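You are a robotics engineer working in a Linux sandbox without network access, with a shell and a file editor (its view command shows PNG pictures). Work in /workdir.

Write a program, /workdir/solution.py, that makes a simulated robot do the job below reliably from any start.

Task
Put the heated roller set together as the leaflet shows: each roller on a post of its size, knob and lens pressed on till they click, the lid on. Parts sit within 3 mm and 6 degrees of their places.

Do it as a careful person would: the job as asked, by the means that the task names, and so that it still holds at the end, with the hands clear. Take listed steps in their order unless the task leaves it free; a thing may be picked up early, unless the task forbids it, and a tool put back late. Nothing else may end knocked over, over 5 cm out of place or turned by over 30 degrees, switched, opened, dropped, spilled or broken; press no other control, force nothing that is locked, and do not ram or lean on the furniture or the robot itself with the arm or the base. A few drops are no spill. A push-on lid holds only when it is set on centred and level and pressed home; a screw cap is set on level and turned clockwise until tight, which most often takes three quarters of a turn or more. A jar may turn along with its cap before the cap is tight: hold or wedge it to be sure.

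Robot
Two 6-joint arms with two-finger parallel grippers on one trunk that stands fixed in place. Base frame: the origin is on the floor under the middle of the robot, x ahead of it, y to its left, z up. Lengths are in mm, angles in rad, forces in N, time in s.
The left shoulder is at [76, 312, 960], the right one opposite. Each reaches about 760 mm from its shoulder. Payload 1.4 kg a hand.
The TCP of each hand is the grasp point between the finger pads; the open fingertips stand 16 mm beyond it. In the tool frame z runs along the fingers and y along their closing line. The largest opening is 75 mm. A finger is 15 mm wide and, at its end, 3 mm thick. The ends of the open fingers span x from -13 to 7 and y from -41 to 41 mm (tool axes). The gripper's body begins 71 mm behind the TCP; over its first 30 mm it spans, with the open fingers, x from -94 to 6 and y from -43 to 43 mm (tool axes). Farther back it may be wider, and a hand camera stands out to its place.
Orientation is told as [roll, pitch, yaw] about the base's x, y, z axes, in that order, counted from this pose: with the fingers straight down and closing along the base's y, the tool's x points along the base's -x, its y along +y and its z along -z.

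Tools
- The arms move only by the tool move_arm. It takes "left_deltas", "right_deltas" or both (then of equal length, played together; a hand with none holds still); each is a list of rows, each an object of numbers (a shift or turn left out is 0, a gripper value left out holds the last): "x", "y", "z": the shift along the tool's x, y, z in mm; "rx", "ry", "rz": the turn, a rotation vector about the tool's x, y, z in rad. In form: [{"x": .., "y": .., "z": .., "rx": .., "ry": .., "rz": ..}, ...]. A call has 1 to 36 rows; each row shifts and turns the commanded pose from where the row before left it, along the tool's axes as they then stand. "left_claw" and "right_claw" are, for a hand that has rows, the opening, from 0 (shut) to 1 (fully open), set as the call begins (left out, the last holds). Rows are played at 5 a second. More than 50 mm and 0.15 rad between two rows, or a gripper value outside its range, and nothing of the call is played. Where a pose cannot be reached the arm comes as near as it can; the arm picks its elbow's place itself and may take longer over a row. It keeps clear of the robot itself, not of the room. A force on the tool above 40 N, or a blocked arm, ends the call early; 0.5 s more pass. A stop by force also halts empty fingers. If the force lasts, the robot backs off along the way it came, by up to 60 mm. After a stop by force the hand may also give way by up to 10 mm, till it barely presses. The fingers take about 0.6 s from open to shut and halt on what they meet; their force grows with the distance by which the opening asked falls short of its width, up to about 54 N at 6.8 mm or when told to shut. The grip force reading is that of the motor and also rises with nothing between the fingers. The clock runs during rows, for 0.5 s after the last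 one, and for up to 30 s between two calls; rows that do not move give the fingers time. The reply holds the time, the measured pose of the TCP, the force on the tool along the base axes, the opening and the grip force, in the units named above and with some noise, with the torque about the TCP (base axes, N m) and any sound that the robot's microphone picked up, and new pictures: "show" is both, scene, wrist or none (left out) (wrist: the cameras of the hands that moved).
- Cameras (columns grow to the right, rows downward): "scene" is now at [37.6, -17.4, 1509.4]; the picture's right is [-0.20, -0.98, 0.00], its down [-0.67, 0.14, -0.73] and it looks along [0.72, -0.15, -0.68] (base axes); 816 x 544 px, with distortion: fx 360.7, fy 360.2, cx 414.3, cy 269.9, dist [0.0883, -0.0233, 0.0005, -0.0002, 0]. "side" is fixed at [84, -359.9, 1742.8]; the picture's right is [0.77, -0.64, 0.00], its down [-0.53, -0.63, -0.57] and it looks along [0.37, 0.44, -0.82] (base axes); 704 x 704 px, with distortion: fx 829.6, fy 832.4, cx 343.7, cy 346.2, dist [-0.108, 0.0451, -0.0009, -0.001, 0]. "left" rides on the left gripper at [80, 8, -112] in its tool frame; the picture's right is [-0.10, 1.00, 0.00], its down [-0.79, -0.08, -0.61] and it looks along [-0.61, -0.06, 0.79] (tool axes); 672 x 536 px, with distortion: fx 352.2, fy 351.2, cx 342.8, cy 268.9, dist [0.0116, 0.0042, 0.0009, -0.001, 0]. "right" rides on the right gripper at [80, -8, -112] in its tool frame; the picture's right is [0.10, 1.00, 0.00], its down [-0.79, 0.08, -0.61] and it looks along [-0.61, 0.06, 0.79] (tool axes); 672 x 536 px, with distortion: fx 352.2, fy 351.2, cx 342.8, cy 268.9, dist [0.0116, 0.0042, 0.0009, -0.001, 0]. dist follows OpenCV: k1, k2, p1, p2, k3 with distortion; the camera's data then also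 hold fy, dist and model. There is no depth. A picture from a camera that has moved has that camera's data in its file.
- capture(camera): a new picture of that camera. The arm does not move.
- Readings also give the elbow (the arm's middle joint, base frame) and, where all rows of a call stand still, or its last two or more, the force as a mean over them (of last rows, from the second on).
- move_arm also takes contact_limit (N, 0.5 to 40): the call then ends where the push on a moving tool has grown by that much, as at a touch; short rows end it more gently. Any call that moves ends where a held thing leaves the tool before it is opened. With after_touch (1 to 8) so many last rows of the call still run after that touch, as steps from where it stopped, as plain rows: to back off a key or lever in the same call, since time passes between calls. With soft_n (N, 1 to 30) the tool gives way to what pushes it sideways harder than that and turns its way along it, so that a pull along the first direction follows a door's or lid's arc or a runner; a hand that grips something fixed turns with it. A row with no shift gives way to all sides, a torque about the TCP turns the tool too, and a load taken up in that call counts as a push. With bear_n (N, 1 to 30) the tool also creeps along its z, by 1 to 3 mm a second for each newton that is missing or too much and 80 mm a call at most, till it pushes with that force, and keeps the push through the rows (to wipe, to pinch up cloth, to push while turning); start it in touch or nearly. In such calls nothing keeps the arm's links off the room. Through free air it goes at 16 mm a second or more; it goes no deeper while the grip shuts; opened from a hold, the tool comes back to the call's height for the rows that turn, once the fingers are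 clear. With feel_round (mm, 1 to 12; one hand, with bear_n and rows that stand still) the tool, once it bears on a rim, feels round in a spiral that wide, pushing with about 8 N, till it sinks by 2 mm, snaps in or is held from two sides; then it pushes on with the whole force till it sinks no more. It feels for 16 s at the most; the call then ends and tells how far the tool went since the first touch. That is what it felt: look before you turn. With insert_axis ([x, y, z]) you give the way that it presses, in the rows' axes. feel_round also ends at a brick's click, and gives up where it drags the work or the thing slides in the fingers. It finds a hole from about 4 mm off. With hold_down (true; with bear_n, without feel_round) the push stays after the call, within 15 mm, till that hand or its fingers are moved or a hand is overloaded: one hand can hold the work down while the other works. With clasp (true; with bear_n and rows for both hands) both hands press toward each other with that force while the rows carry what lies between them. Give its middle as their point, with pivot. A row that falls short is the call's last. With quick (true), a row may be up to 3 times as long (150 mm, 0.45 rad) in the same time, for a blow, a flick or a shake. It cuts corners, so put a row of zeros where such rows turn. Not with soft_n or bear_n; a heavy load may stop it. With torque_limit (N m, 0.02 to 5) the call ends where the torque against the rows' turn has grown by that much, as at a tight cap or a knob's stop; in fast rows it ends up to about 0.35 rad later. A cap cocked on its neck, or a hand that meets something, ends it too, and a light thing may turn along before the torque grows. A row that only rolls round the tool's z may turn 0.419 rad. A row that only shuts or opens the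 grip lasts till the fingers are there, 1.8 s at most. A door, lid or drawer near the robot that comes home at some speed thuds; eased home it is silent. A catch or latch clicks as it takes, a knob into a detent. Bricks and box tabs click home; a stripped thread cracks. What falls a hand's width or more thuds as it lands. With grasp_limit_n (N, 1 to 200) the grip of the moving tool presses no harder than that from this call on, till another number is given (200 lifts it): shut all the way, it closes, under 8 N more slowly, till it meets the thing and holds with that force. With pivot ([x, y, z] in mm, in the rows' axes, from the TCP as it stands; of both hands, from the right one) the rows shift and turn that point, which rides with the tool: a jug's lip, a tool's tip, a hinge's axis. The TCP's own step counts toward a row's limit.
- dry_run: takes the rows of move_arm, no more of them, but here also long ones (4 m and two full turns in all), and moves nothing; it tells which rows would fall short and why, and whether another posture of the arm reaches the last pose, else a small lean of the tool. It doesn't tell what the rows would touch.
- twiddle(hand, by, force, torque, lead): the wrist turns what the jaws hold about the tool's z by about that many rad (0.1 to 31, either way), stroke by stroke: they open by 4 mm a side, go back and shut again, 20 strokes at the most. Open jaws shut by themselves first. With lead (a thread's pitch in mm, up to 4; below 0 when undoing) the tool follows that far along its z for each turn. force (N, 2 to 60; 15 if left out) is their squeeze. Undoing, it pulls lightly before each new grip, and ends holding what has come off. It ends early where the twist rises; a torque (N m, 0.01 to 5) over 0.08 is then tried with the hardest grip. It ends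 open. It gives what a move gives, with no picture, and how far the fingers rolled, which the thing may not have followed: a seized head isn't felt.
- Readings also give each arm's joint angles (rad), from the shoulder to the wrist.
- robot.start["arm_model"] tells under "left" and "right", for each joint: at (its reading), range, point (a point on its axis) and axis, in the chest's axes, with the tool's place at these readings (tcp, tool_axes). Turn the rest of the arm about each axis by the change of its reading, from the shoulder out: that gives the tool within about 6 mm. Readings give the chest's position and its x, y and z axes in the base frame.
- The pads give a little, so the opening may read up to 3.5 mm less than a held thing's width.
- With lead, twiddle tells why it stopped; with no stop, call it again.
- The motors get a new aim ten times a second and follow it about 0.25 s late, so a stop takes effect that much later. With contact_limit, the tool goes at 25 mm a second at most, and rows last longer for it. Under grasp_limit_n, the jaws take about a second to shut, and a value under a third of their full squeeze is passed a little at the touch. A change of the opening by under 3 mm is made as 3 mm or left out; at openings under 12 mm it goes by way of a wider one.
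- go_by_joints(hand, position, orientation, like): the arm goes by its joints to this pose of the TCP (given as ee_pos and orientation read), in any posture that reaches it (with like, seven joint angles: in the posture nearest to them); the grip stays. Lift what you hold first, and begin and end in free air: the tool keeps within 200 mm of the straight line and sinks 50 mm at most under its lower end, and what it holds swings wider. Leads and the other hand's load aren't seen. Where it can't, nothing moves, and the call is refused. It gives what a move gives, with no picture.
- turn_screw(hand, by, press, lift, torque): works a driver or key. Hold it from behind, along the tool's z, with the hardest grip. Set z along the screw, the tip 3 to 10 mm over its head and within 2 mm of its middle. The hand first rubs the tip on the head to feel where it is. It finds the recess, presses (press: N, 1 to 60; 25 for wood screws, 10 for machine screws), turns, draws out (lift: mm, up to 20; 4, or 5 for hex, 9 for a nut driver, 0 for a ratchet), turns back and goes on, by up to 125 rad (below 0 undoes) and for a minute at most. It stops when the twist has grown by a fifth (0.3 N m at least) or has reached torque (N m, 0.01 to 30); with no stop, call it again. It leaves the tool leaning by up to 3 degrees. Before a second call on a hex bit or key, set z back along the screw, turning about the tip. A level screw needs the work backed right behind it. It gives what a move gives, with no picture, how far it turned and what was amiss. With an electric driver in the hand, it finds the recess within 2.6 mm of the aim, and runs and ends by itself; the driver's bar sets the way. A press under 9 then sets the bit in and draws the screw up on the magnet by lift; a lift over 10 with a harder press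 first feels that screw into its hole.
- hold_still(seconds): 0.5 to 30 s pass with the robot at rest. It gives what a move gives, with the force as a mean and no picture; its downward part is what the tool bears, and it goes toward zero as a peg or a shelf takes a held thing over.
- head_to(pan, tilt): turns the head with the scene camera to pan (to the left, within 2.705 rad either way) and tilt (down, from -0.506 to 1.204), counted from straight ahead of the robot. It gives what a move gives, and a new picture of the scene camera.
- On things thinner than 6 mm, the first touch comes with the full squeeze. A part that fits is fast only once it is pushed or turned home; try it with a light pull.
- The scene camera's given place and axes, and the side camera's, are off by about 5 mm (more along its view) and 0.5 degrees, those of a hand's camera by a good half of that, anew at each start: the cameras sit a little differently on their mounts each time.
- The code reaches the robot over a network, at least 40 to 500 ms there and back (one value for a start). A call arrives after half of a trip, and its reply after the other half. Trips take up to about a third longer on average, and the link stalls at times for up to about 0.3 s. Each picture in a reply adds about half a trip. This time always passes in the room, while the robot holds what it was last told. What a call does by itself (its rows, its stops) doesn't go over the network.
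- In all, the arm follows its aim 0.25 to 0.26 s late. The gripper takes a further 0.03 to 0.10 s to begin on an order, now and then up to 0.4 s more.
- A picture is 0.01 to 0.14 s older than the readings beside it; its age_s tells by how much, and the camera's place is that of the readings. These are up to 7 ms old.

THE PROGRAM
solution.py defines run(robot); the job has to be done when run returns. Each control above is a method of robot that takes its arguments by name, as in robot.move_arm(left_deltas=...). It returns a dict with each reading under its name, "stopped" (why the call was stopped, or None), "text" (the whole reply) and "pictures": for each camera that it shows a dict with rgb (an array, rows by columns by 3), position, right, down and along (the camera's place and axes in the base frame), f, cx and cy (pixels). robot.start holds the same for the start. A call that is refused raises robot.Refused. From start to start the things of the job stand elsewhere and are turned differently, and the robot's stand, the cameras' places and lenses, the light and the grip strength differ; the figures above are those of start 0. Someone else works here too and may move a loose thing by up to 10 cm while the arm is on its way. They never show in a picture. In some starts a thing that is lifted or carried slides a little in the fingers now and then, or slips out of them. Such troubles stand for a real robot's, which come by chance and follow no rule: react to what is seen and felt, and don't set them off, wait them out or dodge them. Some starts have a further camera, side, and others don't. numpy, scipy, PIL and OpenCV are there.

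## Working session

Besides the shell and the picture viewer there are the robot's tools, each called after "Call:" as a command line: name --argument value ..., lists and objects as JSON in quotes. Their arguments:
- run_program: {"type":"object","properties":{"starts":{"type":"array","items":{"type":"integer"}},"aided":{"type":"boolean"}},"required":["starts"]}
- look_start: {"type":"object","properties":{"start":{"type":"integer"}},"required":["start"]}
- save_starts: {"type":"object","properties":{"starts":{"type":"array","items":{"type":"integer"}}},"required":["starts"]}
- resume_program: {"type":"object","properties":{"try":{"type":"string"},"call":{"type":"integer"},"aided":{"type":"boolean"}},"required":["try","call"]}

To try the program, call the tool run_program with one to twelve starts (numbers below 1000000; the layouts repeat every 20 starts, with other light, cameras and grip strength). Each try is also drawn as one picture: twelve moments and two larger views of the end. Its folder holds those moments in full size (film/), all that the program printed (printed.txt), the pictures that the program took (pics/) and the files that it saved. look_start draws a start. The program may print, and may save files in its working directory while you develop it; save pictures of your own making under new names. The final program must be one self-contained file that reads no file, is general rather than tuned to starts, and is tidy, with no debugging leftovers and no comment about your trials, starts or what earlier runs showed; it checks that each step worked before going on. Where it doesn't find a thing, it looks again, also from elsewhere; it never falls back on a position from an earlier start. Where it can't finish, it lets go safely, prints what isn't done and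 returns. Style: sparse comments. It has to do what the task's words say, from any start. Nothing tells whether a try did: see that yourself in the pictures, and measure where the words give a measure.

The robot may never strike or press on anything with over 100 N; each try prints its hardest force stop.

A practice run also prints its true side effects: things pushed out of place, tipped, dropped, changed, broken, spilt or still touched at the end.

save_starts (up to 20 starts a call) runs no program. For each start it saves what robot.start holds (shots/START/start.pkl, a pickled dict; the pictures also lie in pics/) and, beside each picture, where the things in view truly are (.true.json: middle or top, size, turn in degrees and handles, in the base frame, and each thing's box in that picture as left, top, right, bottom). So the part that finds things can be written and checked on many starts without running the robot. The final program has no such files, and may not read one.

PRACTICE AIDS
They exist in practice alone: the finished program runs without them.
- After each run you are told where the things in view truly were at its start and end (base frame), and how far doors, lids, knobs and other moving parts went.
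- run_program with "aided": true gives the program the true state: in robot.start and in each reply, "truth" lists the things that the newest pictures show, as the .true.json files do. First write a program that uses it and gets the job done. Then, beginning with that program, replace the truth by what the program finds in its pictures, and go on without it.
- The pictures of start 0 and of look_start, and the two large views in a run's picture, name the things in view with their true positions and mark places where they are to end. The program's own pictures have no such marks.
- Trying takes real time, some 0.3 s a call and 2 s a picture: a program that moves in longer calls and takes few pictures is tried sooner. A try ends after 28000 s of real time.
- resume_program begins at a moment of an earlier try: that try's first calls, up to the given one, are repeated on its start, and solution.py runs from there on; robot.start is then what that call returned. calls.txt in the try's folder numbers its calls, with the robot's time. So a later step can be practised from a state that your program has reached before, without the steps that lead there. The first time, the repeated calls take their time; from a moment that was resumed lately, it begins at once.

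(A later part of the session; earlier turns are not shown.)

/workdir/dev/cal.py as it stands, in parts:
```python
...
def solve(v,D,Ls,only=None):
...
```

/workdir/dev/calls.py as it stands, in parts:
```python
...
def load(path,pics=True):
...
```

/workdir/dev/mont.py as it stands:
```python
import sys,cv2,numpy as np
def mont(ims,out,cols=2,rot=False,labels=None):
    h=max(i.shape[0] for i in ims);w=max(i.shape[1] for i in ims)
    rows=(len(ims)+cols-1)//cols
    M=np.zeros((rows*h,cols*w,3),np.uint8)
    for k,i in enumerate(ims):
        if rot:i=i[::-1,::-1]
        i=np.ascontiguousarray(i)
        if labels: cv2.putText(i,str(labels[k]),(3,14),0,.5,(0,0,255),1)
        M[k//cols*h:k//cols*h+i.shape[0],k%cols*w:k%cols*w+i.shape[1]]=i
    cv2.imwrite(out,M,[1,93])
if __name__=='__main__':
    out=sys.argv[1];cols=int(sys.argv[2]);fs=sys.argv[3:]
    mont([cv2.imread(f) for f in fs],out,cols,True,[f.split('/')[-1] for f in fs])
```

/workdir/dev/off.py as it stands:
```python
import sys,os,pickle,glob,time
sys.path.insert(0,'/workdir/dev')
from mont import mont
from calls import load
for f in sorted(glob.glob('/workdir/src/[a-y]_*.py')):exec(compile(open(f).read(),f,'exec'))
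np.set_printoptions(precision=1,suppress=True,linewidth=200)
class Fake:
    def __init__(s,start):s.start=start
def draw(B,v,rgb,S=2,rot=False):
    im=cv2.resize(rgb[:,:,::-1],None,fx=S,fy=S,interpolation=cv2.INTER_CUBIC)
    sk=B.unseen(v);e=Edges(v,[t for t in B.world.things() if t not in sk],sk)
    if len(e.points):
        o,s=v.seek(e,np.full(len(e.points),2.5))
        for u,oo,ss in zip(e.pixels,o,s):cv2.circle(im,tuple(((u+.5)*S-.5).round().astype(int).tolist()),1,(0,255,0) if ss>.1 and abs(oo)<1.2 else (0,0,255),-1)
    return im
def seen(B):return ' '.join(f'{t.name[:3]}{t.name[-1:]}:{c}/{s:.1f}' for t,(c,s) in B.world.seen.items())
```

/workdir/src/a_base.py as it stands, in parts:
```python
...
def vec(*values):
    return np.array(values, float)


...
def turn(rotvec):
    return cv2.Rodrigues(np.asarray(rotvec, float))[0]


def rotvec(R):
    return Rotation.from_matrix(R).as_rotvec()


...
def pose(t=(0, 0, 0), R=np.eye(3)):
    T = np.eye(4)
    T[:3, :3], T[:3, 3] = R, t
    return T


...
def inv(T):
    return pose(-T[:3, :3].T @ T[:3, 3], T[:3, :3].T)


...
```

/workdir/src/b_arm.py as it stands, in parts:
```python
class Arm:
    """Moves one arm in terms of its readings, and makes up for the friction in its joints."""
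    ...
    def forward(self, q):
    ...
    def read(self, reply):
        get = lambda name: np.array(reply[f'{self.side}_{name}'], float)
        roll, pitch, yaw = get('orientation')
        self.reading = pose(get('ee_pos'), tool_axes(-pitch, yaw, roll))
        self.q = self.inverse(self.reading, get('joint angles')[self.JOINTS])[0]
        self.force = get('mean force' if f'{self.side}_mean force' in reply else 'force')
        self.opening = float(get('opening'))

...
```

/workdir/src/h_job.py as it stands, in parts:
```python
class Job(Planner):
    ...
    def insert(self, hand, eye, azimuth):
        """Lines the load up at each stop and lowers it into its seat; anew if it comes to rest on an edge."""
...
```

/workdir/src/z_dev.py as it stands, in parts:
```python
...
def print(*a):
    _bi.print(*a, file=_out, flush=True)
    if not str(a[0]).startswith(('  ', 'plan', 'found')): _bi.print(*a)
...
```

View /workdir/v/a.jpg

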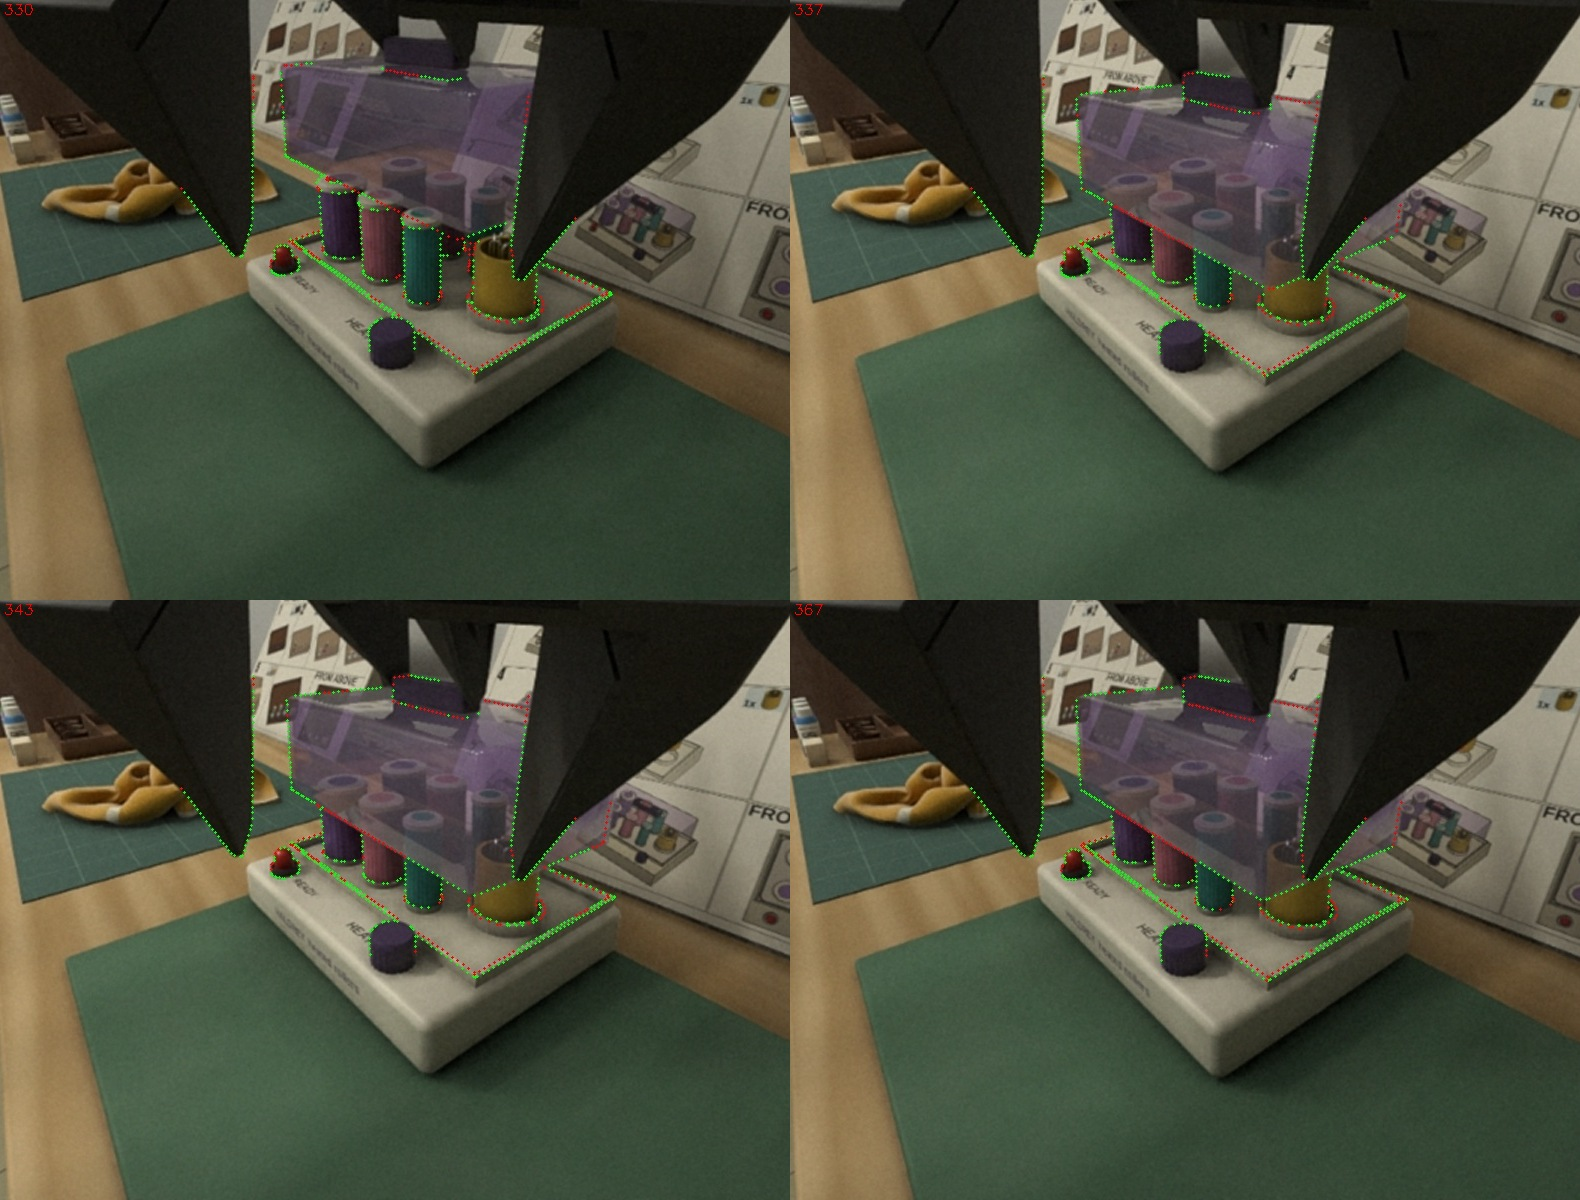

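```bash
cd /workdir; cat dev/q2.py; cat dev/q3.py; cat dev/calls.py; python3 dev/q2.py 012_start4 left 326 372 | cut -c1-220
```

```text
from off import *
L=load(f'/workdir/runs/{sys.argv[1]}/calls.pkl',False);s=sys.argv[2]
A=Arm(Fake(L[0][2]),s);C=A.command;qc0=A.q;q0=A.q
for i,(n,k,r) in enumerate(L[:int(sys.argv[4])+1]):
    rows=k.get(s+'_deltas',[])
    for d in rows:C=C@pose([d.get(a,0) for a in 'xyz'],turn([d.get(a,0) for a in ('rx','ry','rz')]))
    A.read(r)
    if r['stopped']:C=A.reading
    qc=A.inverse(C,A.q)[0]
    f=lambda v:' '.join('%5d'%round(x*1000) for x in v)
    if i>=int(sys.argv[3]):print('%3d %2d'%(i,len(rows)),'P' if r['pictures'] else ' ','dc',f(qc-qc0),'| dq',f(A.q-q0),'| lead',f(qc-A.q),'|',A.reading[:3,3])
    qc0,q0=qc,A.q
from off import *
L=load(f'/workdir/runs/{sys.argv[1]}/calls.pkl',False);s=sys.argv[2]
A=Arm(Fake(L[0][2]),s);C=A.command;qc0=A.q;q0=A.q;rows_=[]
for i,(n,k,r) in enumerate(L):
    rows=k.get(s+'_deltas',[])
    for d in rows:C=C@pose([d.get(a,0) for a in 'xyz'],turn([d.get(a,0) for a in ('rx','ry','rz')]))
    A.read(r)
    if r['stopped']:C=A.reading
    qc=A.inverse(C,A.q)[0]
    J=A.forward(A.q)[1];tau=-(J[:3].T@A.force/1000+J[3:].T@np.array(r[s+'_ft_torque']));lf=tau/A.STIFFNESS
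    f=lambda v:' '.join('%4d'%round(x*1000) for x in v)
    if len(rows)>1 and int(sys.argv[3])<=i<=int(sys.argv[4]):print('%3d %2d'%(i,len(rows)),'bend %.2f'%A.q[2],'dc',f(qc-qc0),'| dq',f(A.q-q0),'| lead',f(qc-A.q),'| F',f(lf),'| d',f((lf-qc+A.q)[1:4]))
    qc0,q0=qc,A.q
import pickle,cv2
def load(path,pics=True):
    f=open(path,'rb');L=[]
    while True:
        try:n,k,r=pickle.load(f)
        except EOFError:return L
        if pics:
            for p in r['pictures'].values():p['rgb']=cv2.imdecode(p['rgb'],1)
        L.append((n,k,r))
326  6   dc     0     0     0     0     0     0 | dq     0     1    -1     0     0     0 | lead     2    23     5   -14    11   -11 | [519.1 -69.8 840.2]
327  1 P dc     0     0     0     0     0     0 | dq     0     0    -1     0     0     0 | lead     1    22     6   -15    11   -11 | [519.1 -69.9 840.2]
328 21   dc  -485   100  -675   561  -122  -121 | dq  -485    92  -621   535  -106  -119 | lead     2    31   -49    12    -5   -13 | [653.5 170.3 949.7]
329  0   dc     0     0     0     0     0     0 | dq     0     1    -2     1    -1    -2 | lead     2    30   -47    11    -4   -12 | [653.6 170.2 949.8]
330  0 P dc     0     0     0     0     0     0 | dq     0     0     0     0     0     0 | lead     2    30   -47    11    -4   -12 | [653.6 170.2 949.8]
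331  6   dc    38  -124   222  -137    32    52 | dq    32   -52   168  -117    21    27 | lead     7   -43     8   -10     8    13 | [647.1 154.  932.7]
332  3   dc     0    31     0    32   -31   -31 | dq     1     0    10    -6   -10   -15 | lead     6   -12    -3    29   -13    -3 | [646.2 152.7 929.9]
333  3   dc     0    -1     0    -1    -2    26 | dq     0     0     0     0     1     3 | lead     6   -12    -2    28   -16    19 | [646.1 152.5 930. ]
334  3   dc     0     0     0     2    -2     5 | dq     0     3    -5     4    -3     0 | lead     6   -15     3    26   -15    24 | [646.1 152.3 929.9]
335  3   dc     0     3     0     5    -3     3 | dq     0    -2     3    -2    -3     1 | lead     7   -10     1    32   -15    26 | [645.9 151.9 930. ]
336  3   dc     0    -2     0     0    -2     3 | dq     1     0    -1     1     2     2 | lead     6   -12     2    31   -19    27 | [645.8 151.7 930.1]
337  0 P dc     0     0     0     0     0     0 | dq     0     0    -1     1     0     2 | lead     6   -13     2    31   -19    25 | [645.8 151.6 930.2]
338  3   dc     0     1     0     1    -4   -54 | dq     0     1    -2     5    -7   -26 | lead     6   -13     4    27   -16    -3 | [645.  152.  929.7]
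339  3   dc     0     1     0     3     0    29 | dq     0    -4    11    -7    -3     1 | lead     6    -7    -7    37   -13    25 | [644.5 151.6 928.9]
340  3   dc     0    -4     0    -3    31     3 | dq    -1     1    -3     1     5     6 | lead     7   -13    -4    33    13    23 | [645.1 152.4 929.3]
341  3   dc     0     1     0     3   -31   -32 | dq     0     2    -3     4    -8   -11 | lead     7   -13    -1    33   -10     2 | [644.6 151.9 928.8]
342  3   dc     0     2     0     2    28    30 | dq     1    -1     2    -2     7     7 | lead     6   -10    -3    37    11    25 | [644.7 152.2 929. ]
343  0 P dc     0     0     0     0     0     0 | dq     0     0     0     0     0     0 | lead     6   -10    -3    37    11    25 | [644.7 152.2 929. ]
344  3   dc     0    -1     0     0     3     0 | dq     0    -2     4    -4     2     4 | lead     6   -10    -7    41    13    21 | [644.8 152.1 929.1]
345  3   dc     0    -2     0    -1     0   -26 | dq     0     1    -2     2     1    -2 | lead     6   -13    -4    38    12    -3 | [644.9 152.2 929.2]
346  3   dc     0     1     0     4     0    -1 | dq     0    -1     3    -2     0    -3 | lead     5   -10    -7    44    12    -2 | [644.7 152.1 929.1]
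347  3   dc     0    -1     0     0     4     0 | dq     0     3    -7     6     1     0 | lead     5   -15     1    38    16    -1 | [644.7 152.3 929.1]
348  3   dc     0     3     0     0     0     0 | dq     0    -1     1    -1    -1    -1 | lead     5   -11    -1    39    17     0 | [644.6 152.1 929.1]
349  0 P dc     0     0     0     0     0     0 | dq     1     1    -1     1     2     1 | lead     5   -11     0    38    14     0 | [644.6 152.1 929. ]
350  3   dc     0     0     0     0     5     0 | dq     0    -1     2    -1     0    -1 | lead     5   -11    -1    39    20     1 | [644.5 152.1 928.9]
351  3   dc     0    -1     0     0     2    25 | dq     0     1    -3     2     2     3 | lead     4   -13     2    37    20    23 | [644.6 152.1 929.1]
352  3   dc     0     1     0     0     2     0 | dq     0    -1     2    -1     0     0 | lead     4   -10     0    38    23    23 | [644.5 152.2 929. ]
353  3   dc     0    -1     0     0     2     0 | dq     0     0    -1     1     1     0 | lead     4   -12     1    37    23    23 | [644.5 152.2 929. ]
354  3   dc     0     0     0     0     3   -27 | dq     1    -3     6    -5     2    -3 | lead     4    -9    -5    42    24    -1 | [644.5 152.3 929. ]
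355  0 P dc     0     0     0     0     0     0 | dq     0     0     0     0     1    -1 | lead     3    -9    -5    42    23     0 | [644.5 152.4 929. ]
356  3   dc     0    -3     0     0     3     0 | dq    -1    -1     2    -1     0    -1 | lead     4   -10    -6    42    27     1 | [644.4 152.8 929.1]
357  3   dc     0    -1     0     0     2     0 | dq     1     0     0     1     2     1 | lead     3   -11    -6    42    26     1 | [644.3 152.8 929.1]
358  3   dc     0     0     0     0     0     0 | dq     0     0     0     0     0     0 | lead     3   -11    -6    42    26     1 | [644.3 152.9 929.1]
359  3   dc     0     0     0     0     0     0 | dq     0     1    -1     1     2     0 | lead     3   -12    -5    41    24     1 | [644.3 153.  929.1]
360  3   dc     0     1     0     0     0     0 | dq     0     0     0     0     0     0 | lead     3   -11    -5    41    24     1 | [644.3 153.1 929.1]
361  0 P dc     0     0     0     0     0     0 | dq     0     0     0     0     0     0 | lead     3   -11    -5    41    24     1 | [644.3 153.1 929.1]
362  3   dc     0     0     0     0     0     0 | dq     1     1    -1     1     2     1 | lead     3   -12    -4    40    22     0 | [644.3 153.1 929. ]
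363  3   dc     0     1     0     0     0    -4 | dq     0    -1     3    -2    -2    -3 | lead     3   -10    -7    42    23     0 | [644.2 153.2 928.9]
364  3   dc     0    -1     0     0     4     0 | dq    -1     2    -3     1     2     0 | lead     4   -13    -4    41    26     0 | [644.6 153.8 928.7]
365  3   dc     0     2     0     0     0     0 | dq     0     0     0     0     0     0 | lead     4   -11    -4    41    26     0 | [644.6 153.8 928.7]
366  3   dc     0     0     0     0     0     0 | dq     0     1    -1     1     2     0 | lead     3   -12    -2    40    24     0 | [644.6 153.9 928.7]
367  0 P dc     0     0     0     0     0     0 | dq     0     0     0     0     0     0 | lead     3   -12    -3    40    24     0 | [644.6 154.  928.7]
368 21   dc   392  -114   608  -546  -282  -216 | dq   172  -176   259   -89   -66  -136 | lead   223    50   346  -417  -192   -80 | [583.1  64.  942.3]
369  1 P dc     0     0     0     0     0     0 | dq     1     1    -3     2     2    -2 | lead   222    48   349  -418  -193   -78 | [583.3  63.8 942.5]
370 36   dc    13    35    35   -70   -12   -28 | dq  -139   101  -731   505    44     5 | lead   374   -17  1116  -994  -249  -112 | [ 606.5  147.6 1088.2]
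371 36   dc  -310  -136  -564   713   203    93 | dq    -2    45    24    73     2     5 | lead    67  -198   527  -354   -49   -24 | [ 595.9  152.6 1046.4]
372  9   dc   -60   276  -676   398    40    18 | dq    -2   -17     2   -17     1     3 | lead    10    94  -151    61    -9    -9 | [ 598.1  153.  1056.9]
```

```bash
cd /workdir; cat dev/off.py; ls runs/012_start4 | head -20; cp solution.py dev/sol012.py; grep -n "class Fake" -A20 dev/off.py | head -5
```

```text
import sys,os,pickle,glob,time
sys.path.insert(0,'/workdir/dev')
from mont import mont
from calls import load
for f in sorted(glob.glob('/workdir/src/[a-y]_*.py')):exec(compile(open(f).read(),f,'exec'))
np.set_printoptions(precision=1,suppress=True,linewidth=200)
class Fake:
    def __init__(s,start):s.start=start
def draw(B,v,rgb,S=2,rot=False):
    im=cv2.resize(rgb[:,:,::-1],None,fx=S,fy=S,interpolation=cv2.INTER_CUBIC)
    sk=B.unseen(v);e=Edges(v,[t for t in B.world.things() if t not in sk],sk)
    if len(e.points):
        o,s=v.seek(e,np.full(len(e.points),2.5))
        for u,oo,ss in zip(e.pixels,o,s):cv2.circle(im,tuple(((u+.5)*S-.5).round().astype(int).tolist()),1,(0,255,0) if ss>.1 and abs(oo)<1.2 else (0,0,255),-1)
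    return im
def seen(B):return ' '.join(f'{t.name[:3]}{t.name[-1:]}:{c}/{s:.1f}' for t,(c,s) in B.world.seen.items())
calls.pkl
calls.txt
film
film.png
log.txt
o006.jpg
o009.jpg
o011.jpg
o015.jpg
o017.jpg
o019.jpg
o026.jpg
o028.jpg
o030.jpg
o033.jpg
o035.jpg
o040.jpg
o047.jpg
o049.jpg
o051.jpg
7:class Fake:
8-    def __init__(s,start):s.start=start
9-def draw(B,v,rgb,S=2,rot=False):
10-    im=cv2.resize(rgb[:,:,::-1],None,fx=S,fy=S,interpolation=cv2.INTER_CUBIC)
11-    sk=B.unseen(v);e=Edges(v,[t for t in B.world.things() if t not in sk],sk)
```

```bash
cd /workdir; cat > dev/replay.py <<'E'
"""python3 dev/replay.py RUN SOLUTION [hook.py] [stop call]: replays logged replies through a build."""
import sys,os,pickle
sys.path.insert(0,'/workdir/dev')
from calls import load
run_,sol=sys.argv[1:3]
L=load(f'/workdir/runs/{run_}/calls.pkl')
os.makedirs('/tmp/rp_'+run_,exist_ok=True);src=open(sol).read();hook=open(sys.argv[3]).read() if len(sys.argv)>3 else ''
stop=int(sys.argv[4]) if len(sys.argv)>4 else len(L)-1
os.chdir('/tmp/rp_'+run_)
if os.path.exists('states.pkl'):os.remove('states.pkl')
class End(BaseException):pass
class R:
    class Refused(Exception):pass
    start=L[0][2];n=0
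    def __getattr__(s,name):
        def f(**k):
            R.n+=1
            if R.n>stop:raise End
            a,kk,r=L[R.n]
            if {x:len(v) if isinstance(v,list) else v for x,v in kk.items() if 'claw' not in x}!={x:len(v) if isinstance(v,list) else v for x,v in k.items() if 'claw' not in x}:
                G['print']('   DIVERGED at',R.n)
                if ('show' in kk)!=('show' in k):raise End
            return r
        return f
G={'__name__':'sol','R':R}
exec(compile(src,sol,'exec'),G);G['_Log']._put=lambda s,x:None
exec(hook,G)
try:G['run'](R())
except End:pass
E
cat > /tmp/h1.py <<'E'
dev_look=lambda *a:None
_n=Arm.nudge
def nudge(s,point,shift,twist=None):
    print('  nudge',R.n+1,shift,twist,(s.trail*1000).round().tolist())
    _n(s,point,shift,twist)
Arm.nudge=nudge
_m=Arm.move
def move(s,*g,**k):
    print('  move',R.n+1,s.side,(s.trail*1000).round().tolist())
    _m(s,*g,**k)
Arm.move=move
E
time python3 dev/replay.py 012_start4 dev/sol012.py /tmp/h1.py 345; tail -42 /tmp/rp_012_start4/log.txt
```

```text
    align [-1.2  4.3 -3.6] -0.4
  nudge 302 [ 1.2 -4.3  3.6] -0.006178614192333898 [[-6.0, -43.0, -1.0, -27.0, -16.0, -13.0], [6.0, 7.0, 24.0, 1.0, 8.0, 13.0]]
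  nudge 303 [-0.   1.5  4.5] -0.010393241535738174 [[-6.0, -45.0, -1.0, -27.0, -16.0, -7.0], [6.0, 7.0, 24.0, 1.0, 12.0, 13.0]]
  nudge 304 [3.9 1.6 6.8] -0.004005387045237896 [[-6.0, -46.0, -1.0, -27.0, -15.0, -7.0], [6.0, 7.0, 24.0, -2.0, 12.0, 14.0]]
  nudge 305 [3.8 0.2 7. ] -0.003021722173943475 [[-6.0, -46.0, -1.0, -29.0, -15.0, -7.0], [6.0, 7.0, 24.0, -2.0, 12.0, 13.0]]
  nudge 306 [3.5 0.9 7.1] -0.00334292382332535 [[-6.0, -46.0, -1.0, -32.0, -15.0, -6.0], [6.0, 7.0, 24.0, -2.0, 14.0, 13.0]]
    align [-2.  -1.3 -6.7] 0.3
  move 308 right [[-6.0, -46.0, -1.0, -32.0, -15.0, -6.0], [6.0, 7.0, 24.0, -2.0, 11.0, 12.0]]
  nudge 309 [ 0.3 -2.4  0. ] -0.006476231981764391 [[-8.0, -46.0, -1.0, -32.0, -12.0, -6.0], [6.0, 7.0, 24.0, -2.0, 11.0, 12.0]]
    grasp miss [ 0.3  0.1 -3.1]
    opening 69.4
  move 312 right [[-8.0, -46.0, -1.0, -32.0, -12.0, -8.0], [6.0, 7.0, 24.0, -2.0, 11.0, 12.0]]
  move 314 right [[-8.0, -46.0, -1.0, -32.0, -12.0, -8.0], [1.0, 7.0, 24.0, -2.0, 19.0, 10.0]]
    down [-7.4 -5.  -0.7] [1.4 0.4] [-2.3 -1.3  4.9]
  move 318 right [[-8.0, -46.0, -1.0, -32.0, -12.0, -8.0], [1.0, 7.0, 24.0, -2.0, 19.0, 10.0]]
plan lid left 1.3 [ 44.  -18.9  -0.8] False
  move 320 right [[-8.0, -46.0, 2.0, -32.0, -12.0, -8.0], [1.0, 7.0, 24.0, -6.0, 19.0, 10.0]]
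  move 321 left [[-10.0, -39.0, -21.0, -9.0, -18.0, -18.0], [3.0, 11.0, 16.0, 3.0, 12.0, 12.0]]
  move 323 left [[-10.0, -39.0, -9.0, -17.0, -18.0, -15.0], [8.0, 7.0, 16.0, 3.0, 17.0, 12.0]]
    align [-0.3  0.3 -8.3] -0.3
  move 325 left [[-10.0, -39.0, -9.0, -23.0, -18.0, -15.0], [8.0, 7.0, 23.0, 3.0, 18.0, 9.0]]
    grasp miss [ 0.6 -0.1  1.5]
    opening 69.4
  move 328 left [[-10.0, -39.0, -9.0, -26.0, -18.0, -14.0], [8.0, 7.0, 24.0, 3.0, 18.0, 9.0]]
  move 329 right [[-13.0, -46.0, 2.0, -32.0, -23.0, -13.0], [1.0, 7.0, 24.0, -6.0, 19.0, 10.0]]
  move 331 left [[-1.0, -39.0, 2.0, -26.0, -15.0, -13.0], [8.0, 7.0, 24.0, -6.0, 18.0, 9.0]]
  nudge 332 [-0.7 -2.8  7.5] -0.011702653203773172 [[-1.0, -46.0, 2.0, -30.0, -15.0, -13.0], [11.0, 7.0, 24.0, -6.0, 11.0, 12.0]]
  nudge 333 [-0.2 -2.2  7.7] 0.006588462129834216 [[-1.0, -46.0, 2.0, -30.0, -16.0, -7.0], [11.0, 7.0, 24.0, 0.0, 11.0, 12.0]]
  nudge 334 [-0.2 -2.1  7.7] 0.003942396477478294 [[-1.0, -46.0, 2.0, -30.0, -18.0, -7.0], [11.0, 7.0, 24.0, 2.0, 11.0, 16.0]]
  nudge 335 [-0.1 -2.   7.7] 0.005295903155638326 [[-1.0, -46.0, 2.0, -30.0, -19.0, -7.0], [11.0, 7.0, 24.0, 3.0, 11.0, 18.0]]
  nudge 336 [-0.  -1.8  7.8] 0.006004031244810637 [[-1.0, -46.0, 2.0, -30.0, -20.0, -7.0], [11.0, 7.0, 24.0, 5.0, 11.0, 20.0]]
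     took slide_loads 271 299
    align [ -1.7  -0.5 -19.4] -1.1
  nudge 338 [0.7 0.2 8. ] -0.019862777455922354 [[-1.0, -46.0, 2.0, -30.0, -22.0, -7.0], [11.0, 7.0, 24.0, 7.0, 11.0, 24.0]]
  nudge 339 [ 1.1 -0.4  7.9] 0.003263988991075939 [[-1.0, -46.0, 2.0, -30.0, -22.0, -4.0], [11.0, 7.0, 24.0, 5.0, 11.0, 24.0]]
  nudge 340 [ 1.3 -0.1  7.9] 0.003980594793145942 [[-1.0, -46.0, 2.0, -30.0, -22.0, -4.0], [11.0, 7.0, 24.0, 10.0, 11.0, 26.0]]
  nudge 341 [ 1.  -0.4  7.9] -0.004016706351657184 [[-1.0, -46.0, 2.0, -30.0, -22.0, -4.0], [11.0, 7.0, 24.0, 12.0, 9.0, 25.0]]
  nudge 342 [ 1.3 -0.2  7.9] 0.008619305020240553 [[-1.0, -46.0, 2.0, -30.0, -19.0, -1.0], [11.0, 7.0, 24.0, 11.0, 9.0, 25.0]]
    align [ -3.3  -0.2 -21. ] 0.1
  nudge 344 [1.3 0.1 7.9] 0.0010228587734040229 [[-1.0, -46.0, 2.0, -30.0, -19.0, -1.0], [11.0, 7.0, 24.0, 13.0, 8.0, 25.0]]
  nudge 345 [1.2 0.2 7.9] -0.0026186624350696963 [[-1.0, -46.0, 2.0, -30.0, -19.0, -1.0], [11.0, 7.0, 24.0, 16.0, 10.0, 25.0]]
  nudge 346 [1.1 0.  7.9] -0.0016524957423844633 [[-1.0, -46.0, 2.0, -30.0, -19.0, -1.0], [11.0, 7.0, 24.0, 18.0, 10.0, 25.0]]
real	1m45.819s
user	2m36.710s
sys	0m1.325s
```

```bash
cd /workdir/dev; cat > /tmp/t1.py <<'E'
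import sys;sys.path.insert(0,'/workdir/dev')
from off import *
np.set_printoptions(precision=3)
L=load('/workdir/runs/012_start4/calls.pkl',False)
A=Arm(Fake(L[0][2]),'left');A.read(L[337][2]);print(A.q,L[337][2]['left_joint angles'],A.range)
J=A.forward(A.q)[1];print(J.round(1))
point=A.reading[:3,3]+vec(8,0,-92)
J = np.vstack([J[:3] + np.cross(J[3:].T, point - A.reading[:3, 3]).T, 100 * J[5]]);print(J.round(1))
rows,joints=[0,1,2,3],[3,4,1,5]
J=J[np.ix_(rows,joints)]
print(np.linalg.solve(J.T @ J + 300 * np.eye(len(rows)), J.T @ np.r_[.7,.2,8,0][rows]))
E
python3 /tmp/t1.py
```

```text
[0.278 0.938 0.77  0.739 1.733 0.198] [0.278, 0.937, 0.0, 0.771, 0.737, 1.731, 0.195] [[-2.583  3.019]
 [-1.536  2.059]
 [ 0.035  3.054]
 [-1.536  1.536]
 [ 0.035  3.107]
 [-2.059  2.059]]
[[-148.4  -28.7 -178.7 -203.5   34.2   -1.1]
 [-585.7    8.2   51.1   58.2  162.3  -44. ]
 [  -0.  -583.9 -371.  -120.1   14.1    0.1]
 [   0.     0.3    0.3    0.3    0.7   -0.7]
 [   0.     1.     1.     1.    -0.2    0. ]
 [  -1.     0.     0.     0.     0.6    0.8]]
[[-148.4 -117.1 -267.2 -291.9   53.7   -2.7]
 [-593.7   33.5   76.4   83.5  235.4  -97.9]
 [   0.  -591.6 -378.6 -127.8   15.8   -0. ]
 [-100.     0.     0.     0.    64.    75.8]]
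[ 0.004  0.001 -0.014 -0.001]
```

```bash
cd /workdir/dev; cat > q4.py <<'E'
from off import *
L=load(f'/workdir/runs/{sys.argv[1]}/calls.pkl',False);s=sys.argv[2]
A=Arm(Fake(L[0][2]),s);C=A.command;C2=C;q0=A.q
step=int(sys.argv[5]) if len(sys.argv)>5 else 1
m=0
for i,(n,k,r) in enumerate(L):
    rows=k.get(s+'_deltas',[])
    for d in rows:
        D=pose([d.get(a,0) for a in 'xyz'],turn([d.get(a,0) for a in ('rx','ry','rz')]));C=C@D;C2=C2@D
    A.read(r)
    if r['stopped']:
        C2=A.reading
        if rows:C=A.reading
        print(i,r['stopped'][:110])
    J=A.forward(A.q)[1];tau=-(J[:3].T@A.force/1000+J[3:].T@np.array(r[s+'_ft_torque']));lf=tau/A.STIFFNESS
    f=lambda v:' '.join('%4d'%round(x*1000) for x in v)
    CF=A.forward(A.q+lf)[0]
    e=lambda C:np.r_[(inv(C)@CF)[:3,3],rotvec((inv(C)@CF)[:3,:3])*1000]
    g=lambda v:' '.join('%5.1f'%x for x in v)
    if len(rows)>1 and int(sys.argv[3])<=i<=int(sys.argv[4]):
        m+=1
        if m%step==0:print('%3d %2d'%(i,len(rows)),'b%.2f'%A.q[2],'dq',f(A.q-q0),'| F',f(lf),'| own',g(e(C)),'| both',g(e(C2)))
    q0=A.q
E
python3 q4.py 012_start4 left 0 367 5
```

```text
 12  7 b2.23 dq   -5   85   41 -126    3   -6 | F   -1    6    4   10    7   -4 | own  -0.7   0.1  -2.9  -0.6   8.4  -2.3 | both  -0.7   0.1  -2.9  -0.6   8.4  -2.3
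 20  3 b0.97 dq    0   16   10  -10   -1   -6 | F    1    3    1   -5   -1   -3 | own  -7.8   1.1  -8.5  -8.6  -5.1   1.4 | both  -7.8   1.1  -8.5  -8.6  -5.1   1.4
 25  7 b1.02 dq    0  -35  -71  115   -3   -1 | F    0  -13   -8  -16    0    3 | own   7.3   1.1  10.3  -1.2  -2.9  -1.9 | both   7.3   1.1  10.3  -1.2  -2.9  -1.9
 34 14 b0.98 dq -120  280 -947  673   -5    7 | F    1  -14  -20  -79   -4    1 | own -34.7   0.1 -12.3 -10.1 -123.7  16.6 | both -34.7   0.1 -12.3 -10.1 -123.7  16.6
 41  3 b1.06 dq   -1    8    2   -9    0   -1 | F   -2    1   -1  -10    8   -5 | own  -7.0   3.1  -8.3 -17.0 -14.6   2.8 | both  -7.0   3.1  -8.3 -17.0 -14.6   2.8
 46  7 b1.10 dq    1  -35  -96  128    1    1 | F    1   -9   -5   -2    0   -4 | own   8.8  -0.2  12.5   0.7  17.7   5.2 | both   8.8  -0.2  12.5   0.7  17.7   5.2
 55 18 b0.80 dq -272  363 -1130  777  166  136 | F    4  -10  -17  -76  -12    8 | own -35.4  -8.9 -10.2  37.7 -118.6  -4.5 | both -35.4  -8.9 -10.2  37.7 -118.6  -4.5
 63 10 b1.00 dq   -2   30  125 -160  -14   -3 | F   -1    9    5    5    1   -2 | own  -5.3  -0.3  -7.4 -11.1   7.7  -2.3 | both  -5.3  -0.3  -7.4 -11.1   7.7  -2.3
 69 13 b1.75 dq  154 -476  835 -147 -162 -150 | F    3    3    1   -3   -9   -2 | own  -6.3  -0.1  -7.1  -4.5  -9.2  -6.2 | both  -6.3  -0.1  -7.1  -4.5  -9.2  -6.2
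 78  6 b0.95 dq   -6   29   45  -35    0  -10 | F    0    5    3    2    0   -3 | own  -3.5  -2.8  -8.6   7.7  -0.3  -2.2 | both  -3.5  -2.8  -8.6   7.7  -0.3  -2.2
 84  6 b1.09 dq    0   -2    4   -4    0    0 | F    1   -2   -3  -15   -3    2 | own  -5.9  -0.5  -0.6   1.4 -21.9  -2.0 | both  -5.9  -0.5  -0.6   1.4 -21.9  -2.0
 92  6 b1.70 dq   -1    0    1   -4   -1    0 | F   -1   11    7   15    3   -1 | own   1.3   0.1  -1.2   5.8  18.4   7.2 | both   1.3   0.1  -1.2   5.8  18.4   7.2
100  3 b0.91 dq    0    3   -8    4   -2    0 | F   -1   -4    3   23    6   -7 | own  24.7   6.9   7.7 -23.9  72.1   5.1 | both  24.7   6.9   7.7 -23.9  72.1   5.1
106  6 b1.01 dq   -2    0    2    0    0    2 | F    6   31   11   -1  -25    4 | own -14.9  -5.7   1.5  22.4 -55.6  -9.7 | both -14.9  -5.7   1.5  22.4 -55.6  -9.7
113  5 b1.06 dq   -2   28   25  -56   -9   15 | F   -3    9    6    8    3    1 | own  -4.7   1.9  -5.2 -12.4   7.8  10.8 | both  -4.7   1.9  -5.2 -12.4   7.8  10.8
120 20 b0.93 dq -427 -131 -195  339  143  153 | F    5  -12  -22  -95  -13    7 | own -40.4 -10.6 -11.9  41.5 -142.2  -3.8 | both -40.4 -10.6 -11.9  41.5 -142.2  -3.8
128  5 b1.12 dq   -2    0    2    0   -3    0 | F    0   34   16   12   -7   -1 | own  -3.3   0.5   5.2   3.1 -15.1  -0.4 | both  -3.3   0.5   5.2   3.1 -15.1  -0.4
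153 18 b0.67 dq  612 1064 -1150  -22   40  228 | F   -1  -11  -17  -82    2   -2 | own -27.8   1.5  -9.0  -3.5 -125.9 -10.7 | both -27.8   1.5  -9.0  -3.5 -125.9 -10.7
165 14 b1.80 dq -754 -200  203  276 -139 -518 | F    1   -3  -10  -30   -6   -5 | own  -9.8   1.5   2.7 -17.5 -42.7  -3.2 | both  -9.8   1.5   2.7 -17.5 -42.7  -3.2
191  3 b1.24 dq    1   -1    4  -17    3   -1 | F    0    1   -2  -16    3   -1 | own -11.6   1.3  -5.9   3.6 -31.5  -6.5 | both -11.6   1.3  -5.9   3.6 -31.5  -6.5
199  3 b1.09 dq    0    0   -4    1   -4    0 | F   -1   -6   -5  -15    7   -7 | own   2.9   6.1   7.8 -15.2  17.0  -9.8 | both   2.9   6.1   7.8 -15.2  17.0  -9.8
205  6 b1.09 dq    0    0    0    0    0    0 | F    1   16    0  -44    2   -3 | own -21.1   2.7  -3.5  -7.5 -76.8   0.5 | both -21.1   2.7  -3.5  -7.5 -76.8   0.5
210 18 b1.09 dq    1   11    7    3    0   -2 | F    1  150   76    7    3    0 | own -16.8   1.7  -1.5  -5.4 -61.6   1.2 | both -16.8   1.7  -1.5  -5.4 -61.6   1.2
214 stopped in row 21 (left hand): the arm was blocked (hand on something outside); the commanded pose is now the 
215  3 b1.08 dq    1   -2    0   -2    1    0 | F    0   31   23   42    1    0 | own  29.4   0.2  17.4   0.7 101.2  -3.0 | both  29.4   0.2  17.4   0.7 101.2  -3.0
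223  4 b1.11 dq    0   26   34  -55    1    2 | F   -1    4    0  -10    3   -3 | own   1.4   1.7   0.4  -6.9   9.5   2.6 | both   1.4   1.7   0.4  -6.9   9.5   2.6
229  6 b1.07 dq   -3  -16  -53   89  -19    0 | F   -1    6    3   -1    3   -4 | own   6.0   1.1   2.8 -11.5  26.5   8.9 | both   6.0   1.1   2.8 -11.5  26.5   8.9
235  3 b0.69 dq    0    2   -3   30   -3    0 | F    0   -8  -15  -75    0    0 | own -21.2   4.6  -3.0 -16.3 -87.7   2.3 | both -21.2   4.6  -3.0 -16.3 -87.7   2.3
241  3 b0.70 dq    0   -1    2   -1    0    0 | F    0    4    0  -14    5   -1 | own  -2.1   0.1   2.6   3.3 -13.9   4.0 | both  -2.1   0.1   2.6   3.3 -13.9   4.0
247  3 b0.69 dq    2   -5    3   -3    0    1 | F   -3   -3    2   25    4    5 | own  25.2   4.4  21.2 -13.4 100.0  -8.9 | both  25.2   4.4  21.2 -13.4 100.0  -8.9
253  3 b0.69 dq    0    1   -2    1    0    0 | F    0    0    6   47    4    3 | own  30.9  -1.3  21.6  12.3 122.4  -2.8 | both  30.9  -1.3  21.6  12.3 122.4  -2.8
259  6 b0.82 dq    0    0    0    0    0    0 | F    1   33   22   37   -4    3 | own  19.6  -1.1  11.4   6.6  73.0  -2.9 | both  19.6  -1.1  11.4   6.6  73.0  -2.9
264 17 b0.85 dq    1    7   17   -9   -2    0 | F    3  155   75  -14   -8   -4 | own  -4.9  -0.5   7.0  -4.3 -24.2  10.7 | both  -4.9  -0.5   7.0  -4.3 -24.2  10.7
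293 stopped in row 22 (right hand): the arm was blocked; the commanded pose is now the measured one
321 26 b1.15 dq  979  967 -628 -875  290  552 | F    5   -5  -15  -66  -12    4 | own -14.6  -5.4   1.9  40.3 -40.8 -35.5 | both -22.1 -10.4 -10.6  49.3 -67.5 -30.8
331  6 b0.76 dq   32  -52  168 -117   21   27 | F    2   -2   14  103    1    5 | own  51.9  14.9  22.4 -45.4 179.6  33.2 | both  44.6  10.1  10.7 -30.1 155.5  32.6
336  3 b0.77 dq    1    0   -1    1    2    2 | F    4  -13   -8   -7  -13   21 | own  -6.9   4.3  12.8 -11.9 -24.7  -2.2 | both -13.2  -0.7  -0.3   3.6 -48.6  -2.2
342  3 b0.78 dq    1   -1    2   -2    7    7 | F    2   -1    9   61    2   17 | own  20.0   7.8  17.4 -17.0  69.9  12.2 | both  13.4   3.2   4.9  -2.2  45.5  12.2
348  3 b0.78 dq    0   -1    1   -1   -1   -1 | F    3   -3    7   60    5    5 | own  17.5   4.9  16.1 -10.3  62.5  -0.6 | both  10.9   0.6   3.6   3.9  37.8  -0.7
354  3 b0.78 dq    1   -3    6   -5    2   -3 | F    1   -8    2   39   14    6 | own   8.6   3.7  14.5  -6.8  30.3  -7.6 | both   2.0  -0.4   1.7   7.6   5.6  -8.3
360  3 b0.78 dq    0    0    0    0    0    0 | F   -2    0   13   89   17    5 | own  28.9   8.3  17.7 -23.4 101.3   7.5 | both  22.2   4.2   5.5  -9.2  76.6   6.9
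366  3 b0.78 dq    0    1   -1    1    2    0 | F    1   -5    4   43    9    8 | own  13.0   2.8  16.7  -3.7  44.3  -6.2 | both   6.3  -1.2   4.1  10.5  19.6  -7.0
```

```bash
cd /workdir/dev; python3 q4.py 012_start4 right 0 367 4; python3 - <<'E'
from calls import load
L=load('/workdir/runs/012_start4/calls.pkl',False)
for i in (213,214,215,293):print(L[i][2]['text'][:900],'\n')
print(L[214][2].keys())
E
```

```text
134 16 b2.45 dq  480  494  633 -2019   34  256 | F    2    1   -6  -12   -5    1 | own   0.4   1.7  -2.5 -11.3   3.7  -2.2 | both   0.4   1.7  -2.5 -11.3   3.7  -2.2
141 26 b0.90 dq  355  575 -1569  987    8   12 | F    2    9    6   14   -7    1 | own  -3.6  -0.3  -4.8   7.4  20.6  13.4 | both  -3.6  -0.3  -4.8   7.4  20.6  13.4
147  9 b0.94 dq    1    6   -5    2    1    1 | F    0   37   26   62    4    1 | own  -2.8  -0.9  -0.5   4.5  -5.4   4.7 | both  -2.8  -0.9  -0.5   4.5  -5.4   4.7
152 30 b1.78 dq -786 -1277  867 1293  -44 -186 | F   -1   -4   -4    4    7   -6 | own   3.1   0.5   6.0  -3.5  10.2   1.9 | both   3.1   0.5   6.0  -3.5  10.2   1.9
168  5 b1.68 dq    0   13   83 -109  -46   21 | F    0    7    5    6    1    5 | own  -4.5  -2.7  -5.5  13.3  -1.7  -5.1 | both  -4.5  -2.7  -5.5  13.3  -1.7  -5.1
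173  3 b1.71 dq    0    0    1   -3    4   -1 | F    1    3   -1   -9    2    5 | own  -9.2   1.0  -6.3  -6.0 -17.0   2.2 | both  -9.2   1.0  -6.3  -6.0 -17.0   2.2
179  5 b1.25 dq    0    0    3   -1    2    0 | F   -1   24   10    4    5   -1 | own -16.8  -0.9  -4.8   4.5 -53.9  -1.2 | both -16.8  -0.9  -4.8   4.5 -53.9  -1.2
184 26 b1.81 dq -900 -1117  627  854  -40 -176 | F    0   -5   -5    0   -3   -2 | own   2.6   0.4   6.9   0.8   6.7   6.0 | both   2.6   0.4   6.9   0.8   6.7   6.0
214 stopped in row 21 (left hand): the arm was blocked (hand on something outside); the commanded pose is now the 
275  3 b1.93 dq    0    1   -1    2   -9   -1 | F    0    9    6   15    0   -4 | own  -3.3  -1.8   2.1  13.2 -10.2   0.1 | both  -7.4   0.4  -2.0   7.3 -13.1  -4.3
281  3 b0.94 dq    0    1   -7   26  -19    5 | F    0   -9  -18  -74    2    4 | own -37.9  -6.2  -5.6  16.4 -123.3  -3.7 | both -41.7  -2.4 -10.7  10.9 -126.2  -8.6
286  3 b0.93 dq   -1    0   -6    3    3   -2 | F   -2   -7  -10  -42    9    4 | own  -3.0  -7.9   3.9  10.9 -18.4   4.4 | both  -7.0  -4.3  -0.9   5.4 -21.3  -0.4
291  8 b0.96 dq   -2    0    9   -5   -2    1 | F    0   24    3  -31    4   -4 | own -30.7  -2.9  -1.6   5.5 -108.1  -2.2 | both -34.2   0.6  -6.9   0.4 -111.1  -7.4
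293 stopped in row 22 (right hand): the arm was blocked; the commanded pose is now the measured one
295  6 b0.97 dq    0    1   -2    0   -1   -1 | F   -2   -2   -8  -36    4    1 | own -11.1  -3.3   2.2   9.8 -40.5  -0.4 | both -11.1  -3.3   2.2   9.8 -40.5  -0.4
302  3 b1.03 dq   -4   -1    8   -8   13  -25 | F   -9    8   15   61   29  -13 | own  38.8 -12.8  12.0  47.8 114.1 -44.2 | both  38.8 -12.8  12.0  47.8 114.1 -44.2
306  3 b1.04 dq    0   -1    0   -4    8    5 | F   -1   -5   -1    3    8    1 | own  25.5  -2.5  11.7  17.3  64.5 -30.1 | both  25.5  -2.5  11.7  17.3  64.5 -30.1
312 15 b1.54 dq  264 -299  457   78  351  472 | F    1   -3   -3   -9    6    6 | own   3.6   3.3  -1.6  -5.1  27.9 -15.8 | both   3.6   3.3  -1.6  -5.1  27.9 -15.8
317  6 b1.54 dq    0    1   -2    5    0    1 | F    3   -2   -8  -29  -11    4 | own  -0.8   8.5   1.8 -19.4   0.1  11.6 | both  -0.8   8.5   1.8 -19.4   0.1  11.6
clock: 516.5
left_ee_pos: [569.5, 234.9, 806.6]
left_orientation: [-0.003, -0.307, -0.176]
left_force: [-3.2, 0.2, -0.1]
left_mean force: [-3.48, 0.49, 0.0]
left_ft_torque: [-0.03, -0.02, 0.01]
left_opening: 12.5
left_grasp_force: 54.2
left_joint angles: [0.126, 0.97, 0.0, 1.08, 0.784, 1.552, -0.049]
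left_elbow: [296.0, 269.9, 1108.9]
right_ee_pos: [299.6, -343.2, 1023.2]
right_orientation: [0.033, -0.276, -0.028]
right_force: [0.0, 0.7, 0.2]
right_mean force: [0.3, 0.17, -0.62]
right_ft_torque: [-0.01, 0.01, -0.02]
right_opening: 35.4
right_grasp_force: 0.0
right_joint angles: [-0.204, -0.173, 0.0, 1.799, 1.25, 1.491, -0.169]
right_elbow: [34.9, -295.1, 1220.1]
left joints allow a turn about the tool's z of: [1.92, -2.094]
chest position: [-0.0, 0.0, 960.0]
chest axes: [[1.0, 0.0, 0.0], [0.0, 1.0, 0.0], [0.0, 0.0, 1.0]]
head pan, tilt: [0.262, 0.892] 

clock: 521.4
left_ee_pos: [568.2, 235.4, 805.5]
left_orientation: [-0.004, -0.3, -0.176]
left_force: [0.2, 0.8, 5.3]
left_mean force: [-2.9, 1.2, 29.62]
left_ft_torque: [-0.02, 0.02, -0.01]
left_opening: 12.5
left_grasp_force: 54.2
left_joint angles: [0.124, 0.976, 0.0, 1.077, 0.789, 1.552, -0.051]
left_elbow: [297.0, 269.9, 1108.0]
right_ee_pos: [299.7, -343.3, 1023.2]
right_orientation: [0.033, -0.276, -0.028]
right_force: [-0.5, 0.0, -0.4]
right_mean force: [-0.18, -0.29, -0.86]
right_ft_torque: [-0.04, -0.04, 0.0]
right_opening: 35.4
right_grasp_force: 0.0
right_joint angles: [-0.202, -0.173, 0.0, 1.799, 1.25, 1.491, -0.169]
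right_elbow: [34.9, -295.1, 1220.1]
left joints allow a turn about the tool's z of: [1.92, -2.094]
chest position: [-0.1, -0.1, 960.0]
chest axes: [[1.0, 0.0, 0.0002], [0.0, 1.0, 0.0001], [-0.0002, -0.0001, 1.0]]
head pan, tilt: [0.262, 0.892]
stops so far: 1
sto 

clock: 522.7
left_ee_pos: [568.9, 234.7, 806.5]
left_orientation: [-0.003, -0.304, -0.178]
left_force: [1.2, 0.7, 4.3]
left_mean force: [2.13, -0.27, 4.45]
left_ft_torque: [0.0, 0.03, 0.0]
left_opening: 12.5
left_grasp_force: 54.1
left_joint angles: [0.126, 0.972, 0.0, 1.077, 0.789, 1.552, -0.049]
left_elbow: [295.9, 269.9, 1108.9]
right_ee_pos: [299.7, -343.3, 1023.2]
right_orientation: [0.033, -0.276, -0.028]
right_force: [0.6, 0.2, 0.3]
right_mean force: [-0.05, -0.2, -0.08]
right_ft_torque: [0.02, 0.0, 0.0]
right_opening: 35.4
right_grasp_force: 0.0
right_joint angles: [-0.202, -0.173, 0.0, 1.799, 1.25, 1.491, -0.169]
right_elbow: [34.9, -295.1, 1220.1]
left joints allow a turn about the tool's z of: [1.92, -2.094]
chest position: [-0.1, 0.0, 960.0]
chest axes: [[1.0, 0.0, 0.0001], [0.0, 1.0, 0.0], [-0.0001, 0.0, 1.0]]
head pan, tilt: [0.262, 0.892]
stops so far: 1 

clock: 681.9
left_ee_pos: [284.7, 363.0, 1015.3]
left_orientation: [0.003, -0.157, -0.021]
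left_force: [0.5, 0.3, 0.8]
left_mean force: [0.68, -0.11, 0.47]
left_ft_torque: [-0.02, -0.04, 0.0]
left_opening: 35.1
left_grasp_force: 0.1
left_joint angles: [-0.251, -0.115, 0.0, 1.778, 1.326, 1.532, -0.269]
left_elbow: [49.8, 297.0, 1221.8]
right_ee_pos: [560.8, 110.0, 818.0]
right_orientation: [0.066, -0.834, 0.644]
right_force: [-3.7, -3.6, 0.5]
right_mean force: [-5.58, -3.84, 22.27]
right_ft_torque: [0.0, -0.12, 0.02]
right_opening: 24.9
right_grasp_force: 54.5
right_joint angles: [0.674, 1.103, 0.0, 0.977, 0.225, 1.527, 0.019]
right_elbow: [260.0, -141.1, 1079.0]
right joints allow a turn about the tool's z of: [2.094, -2.094]
chest position: [-0.0, 0.0, 960.0]
chest axes: [[1.0, 0.0, 0.0], [0.0, 1.0, 0.0], [0.0, 0.0, 1.0]]
head pan, tilt: [0.262, 0.892]
heard: snap
stops so far: 2
stoppe 

dict_keys(['stopped', 'text', 'clock', 'left_ee_pos', 'left_orientation', 'left_force', 'left_mean force', 'left_ft_torque', 'left_opening', 'left_grasp_force', 'left_joint angles', 'left_elbow', 'right_ee_pos', 'right_orientation', 'right_force', 'right_mean force', 'right_ft_torque', 'right_opening', 'right_grasp_force', 'right_joint angles', 'right_elbow', "left joints allow a turn about the tool's z of", 'chest position', 'chest axes', 'head pan, tilt', 'stops so far', 'stopped in row 21 (left hand)', 'truth', 'pictures'])
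```

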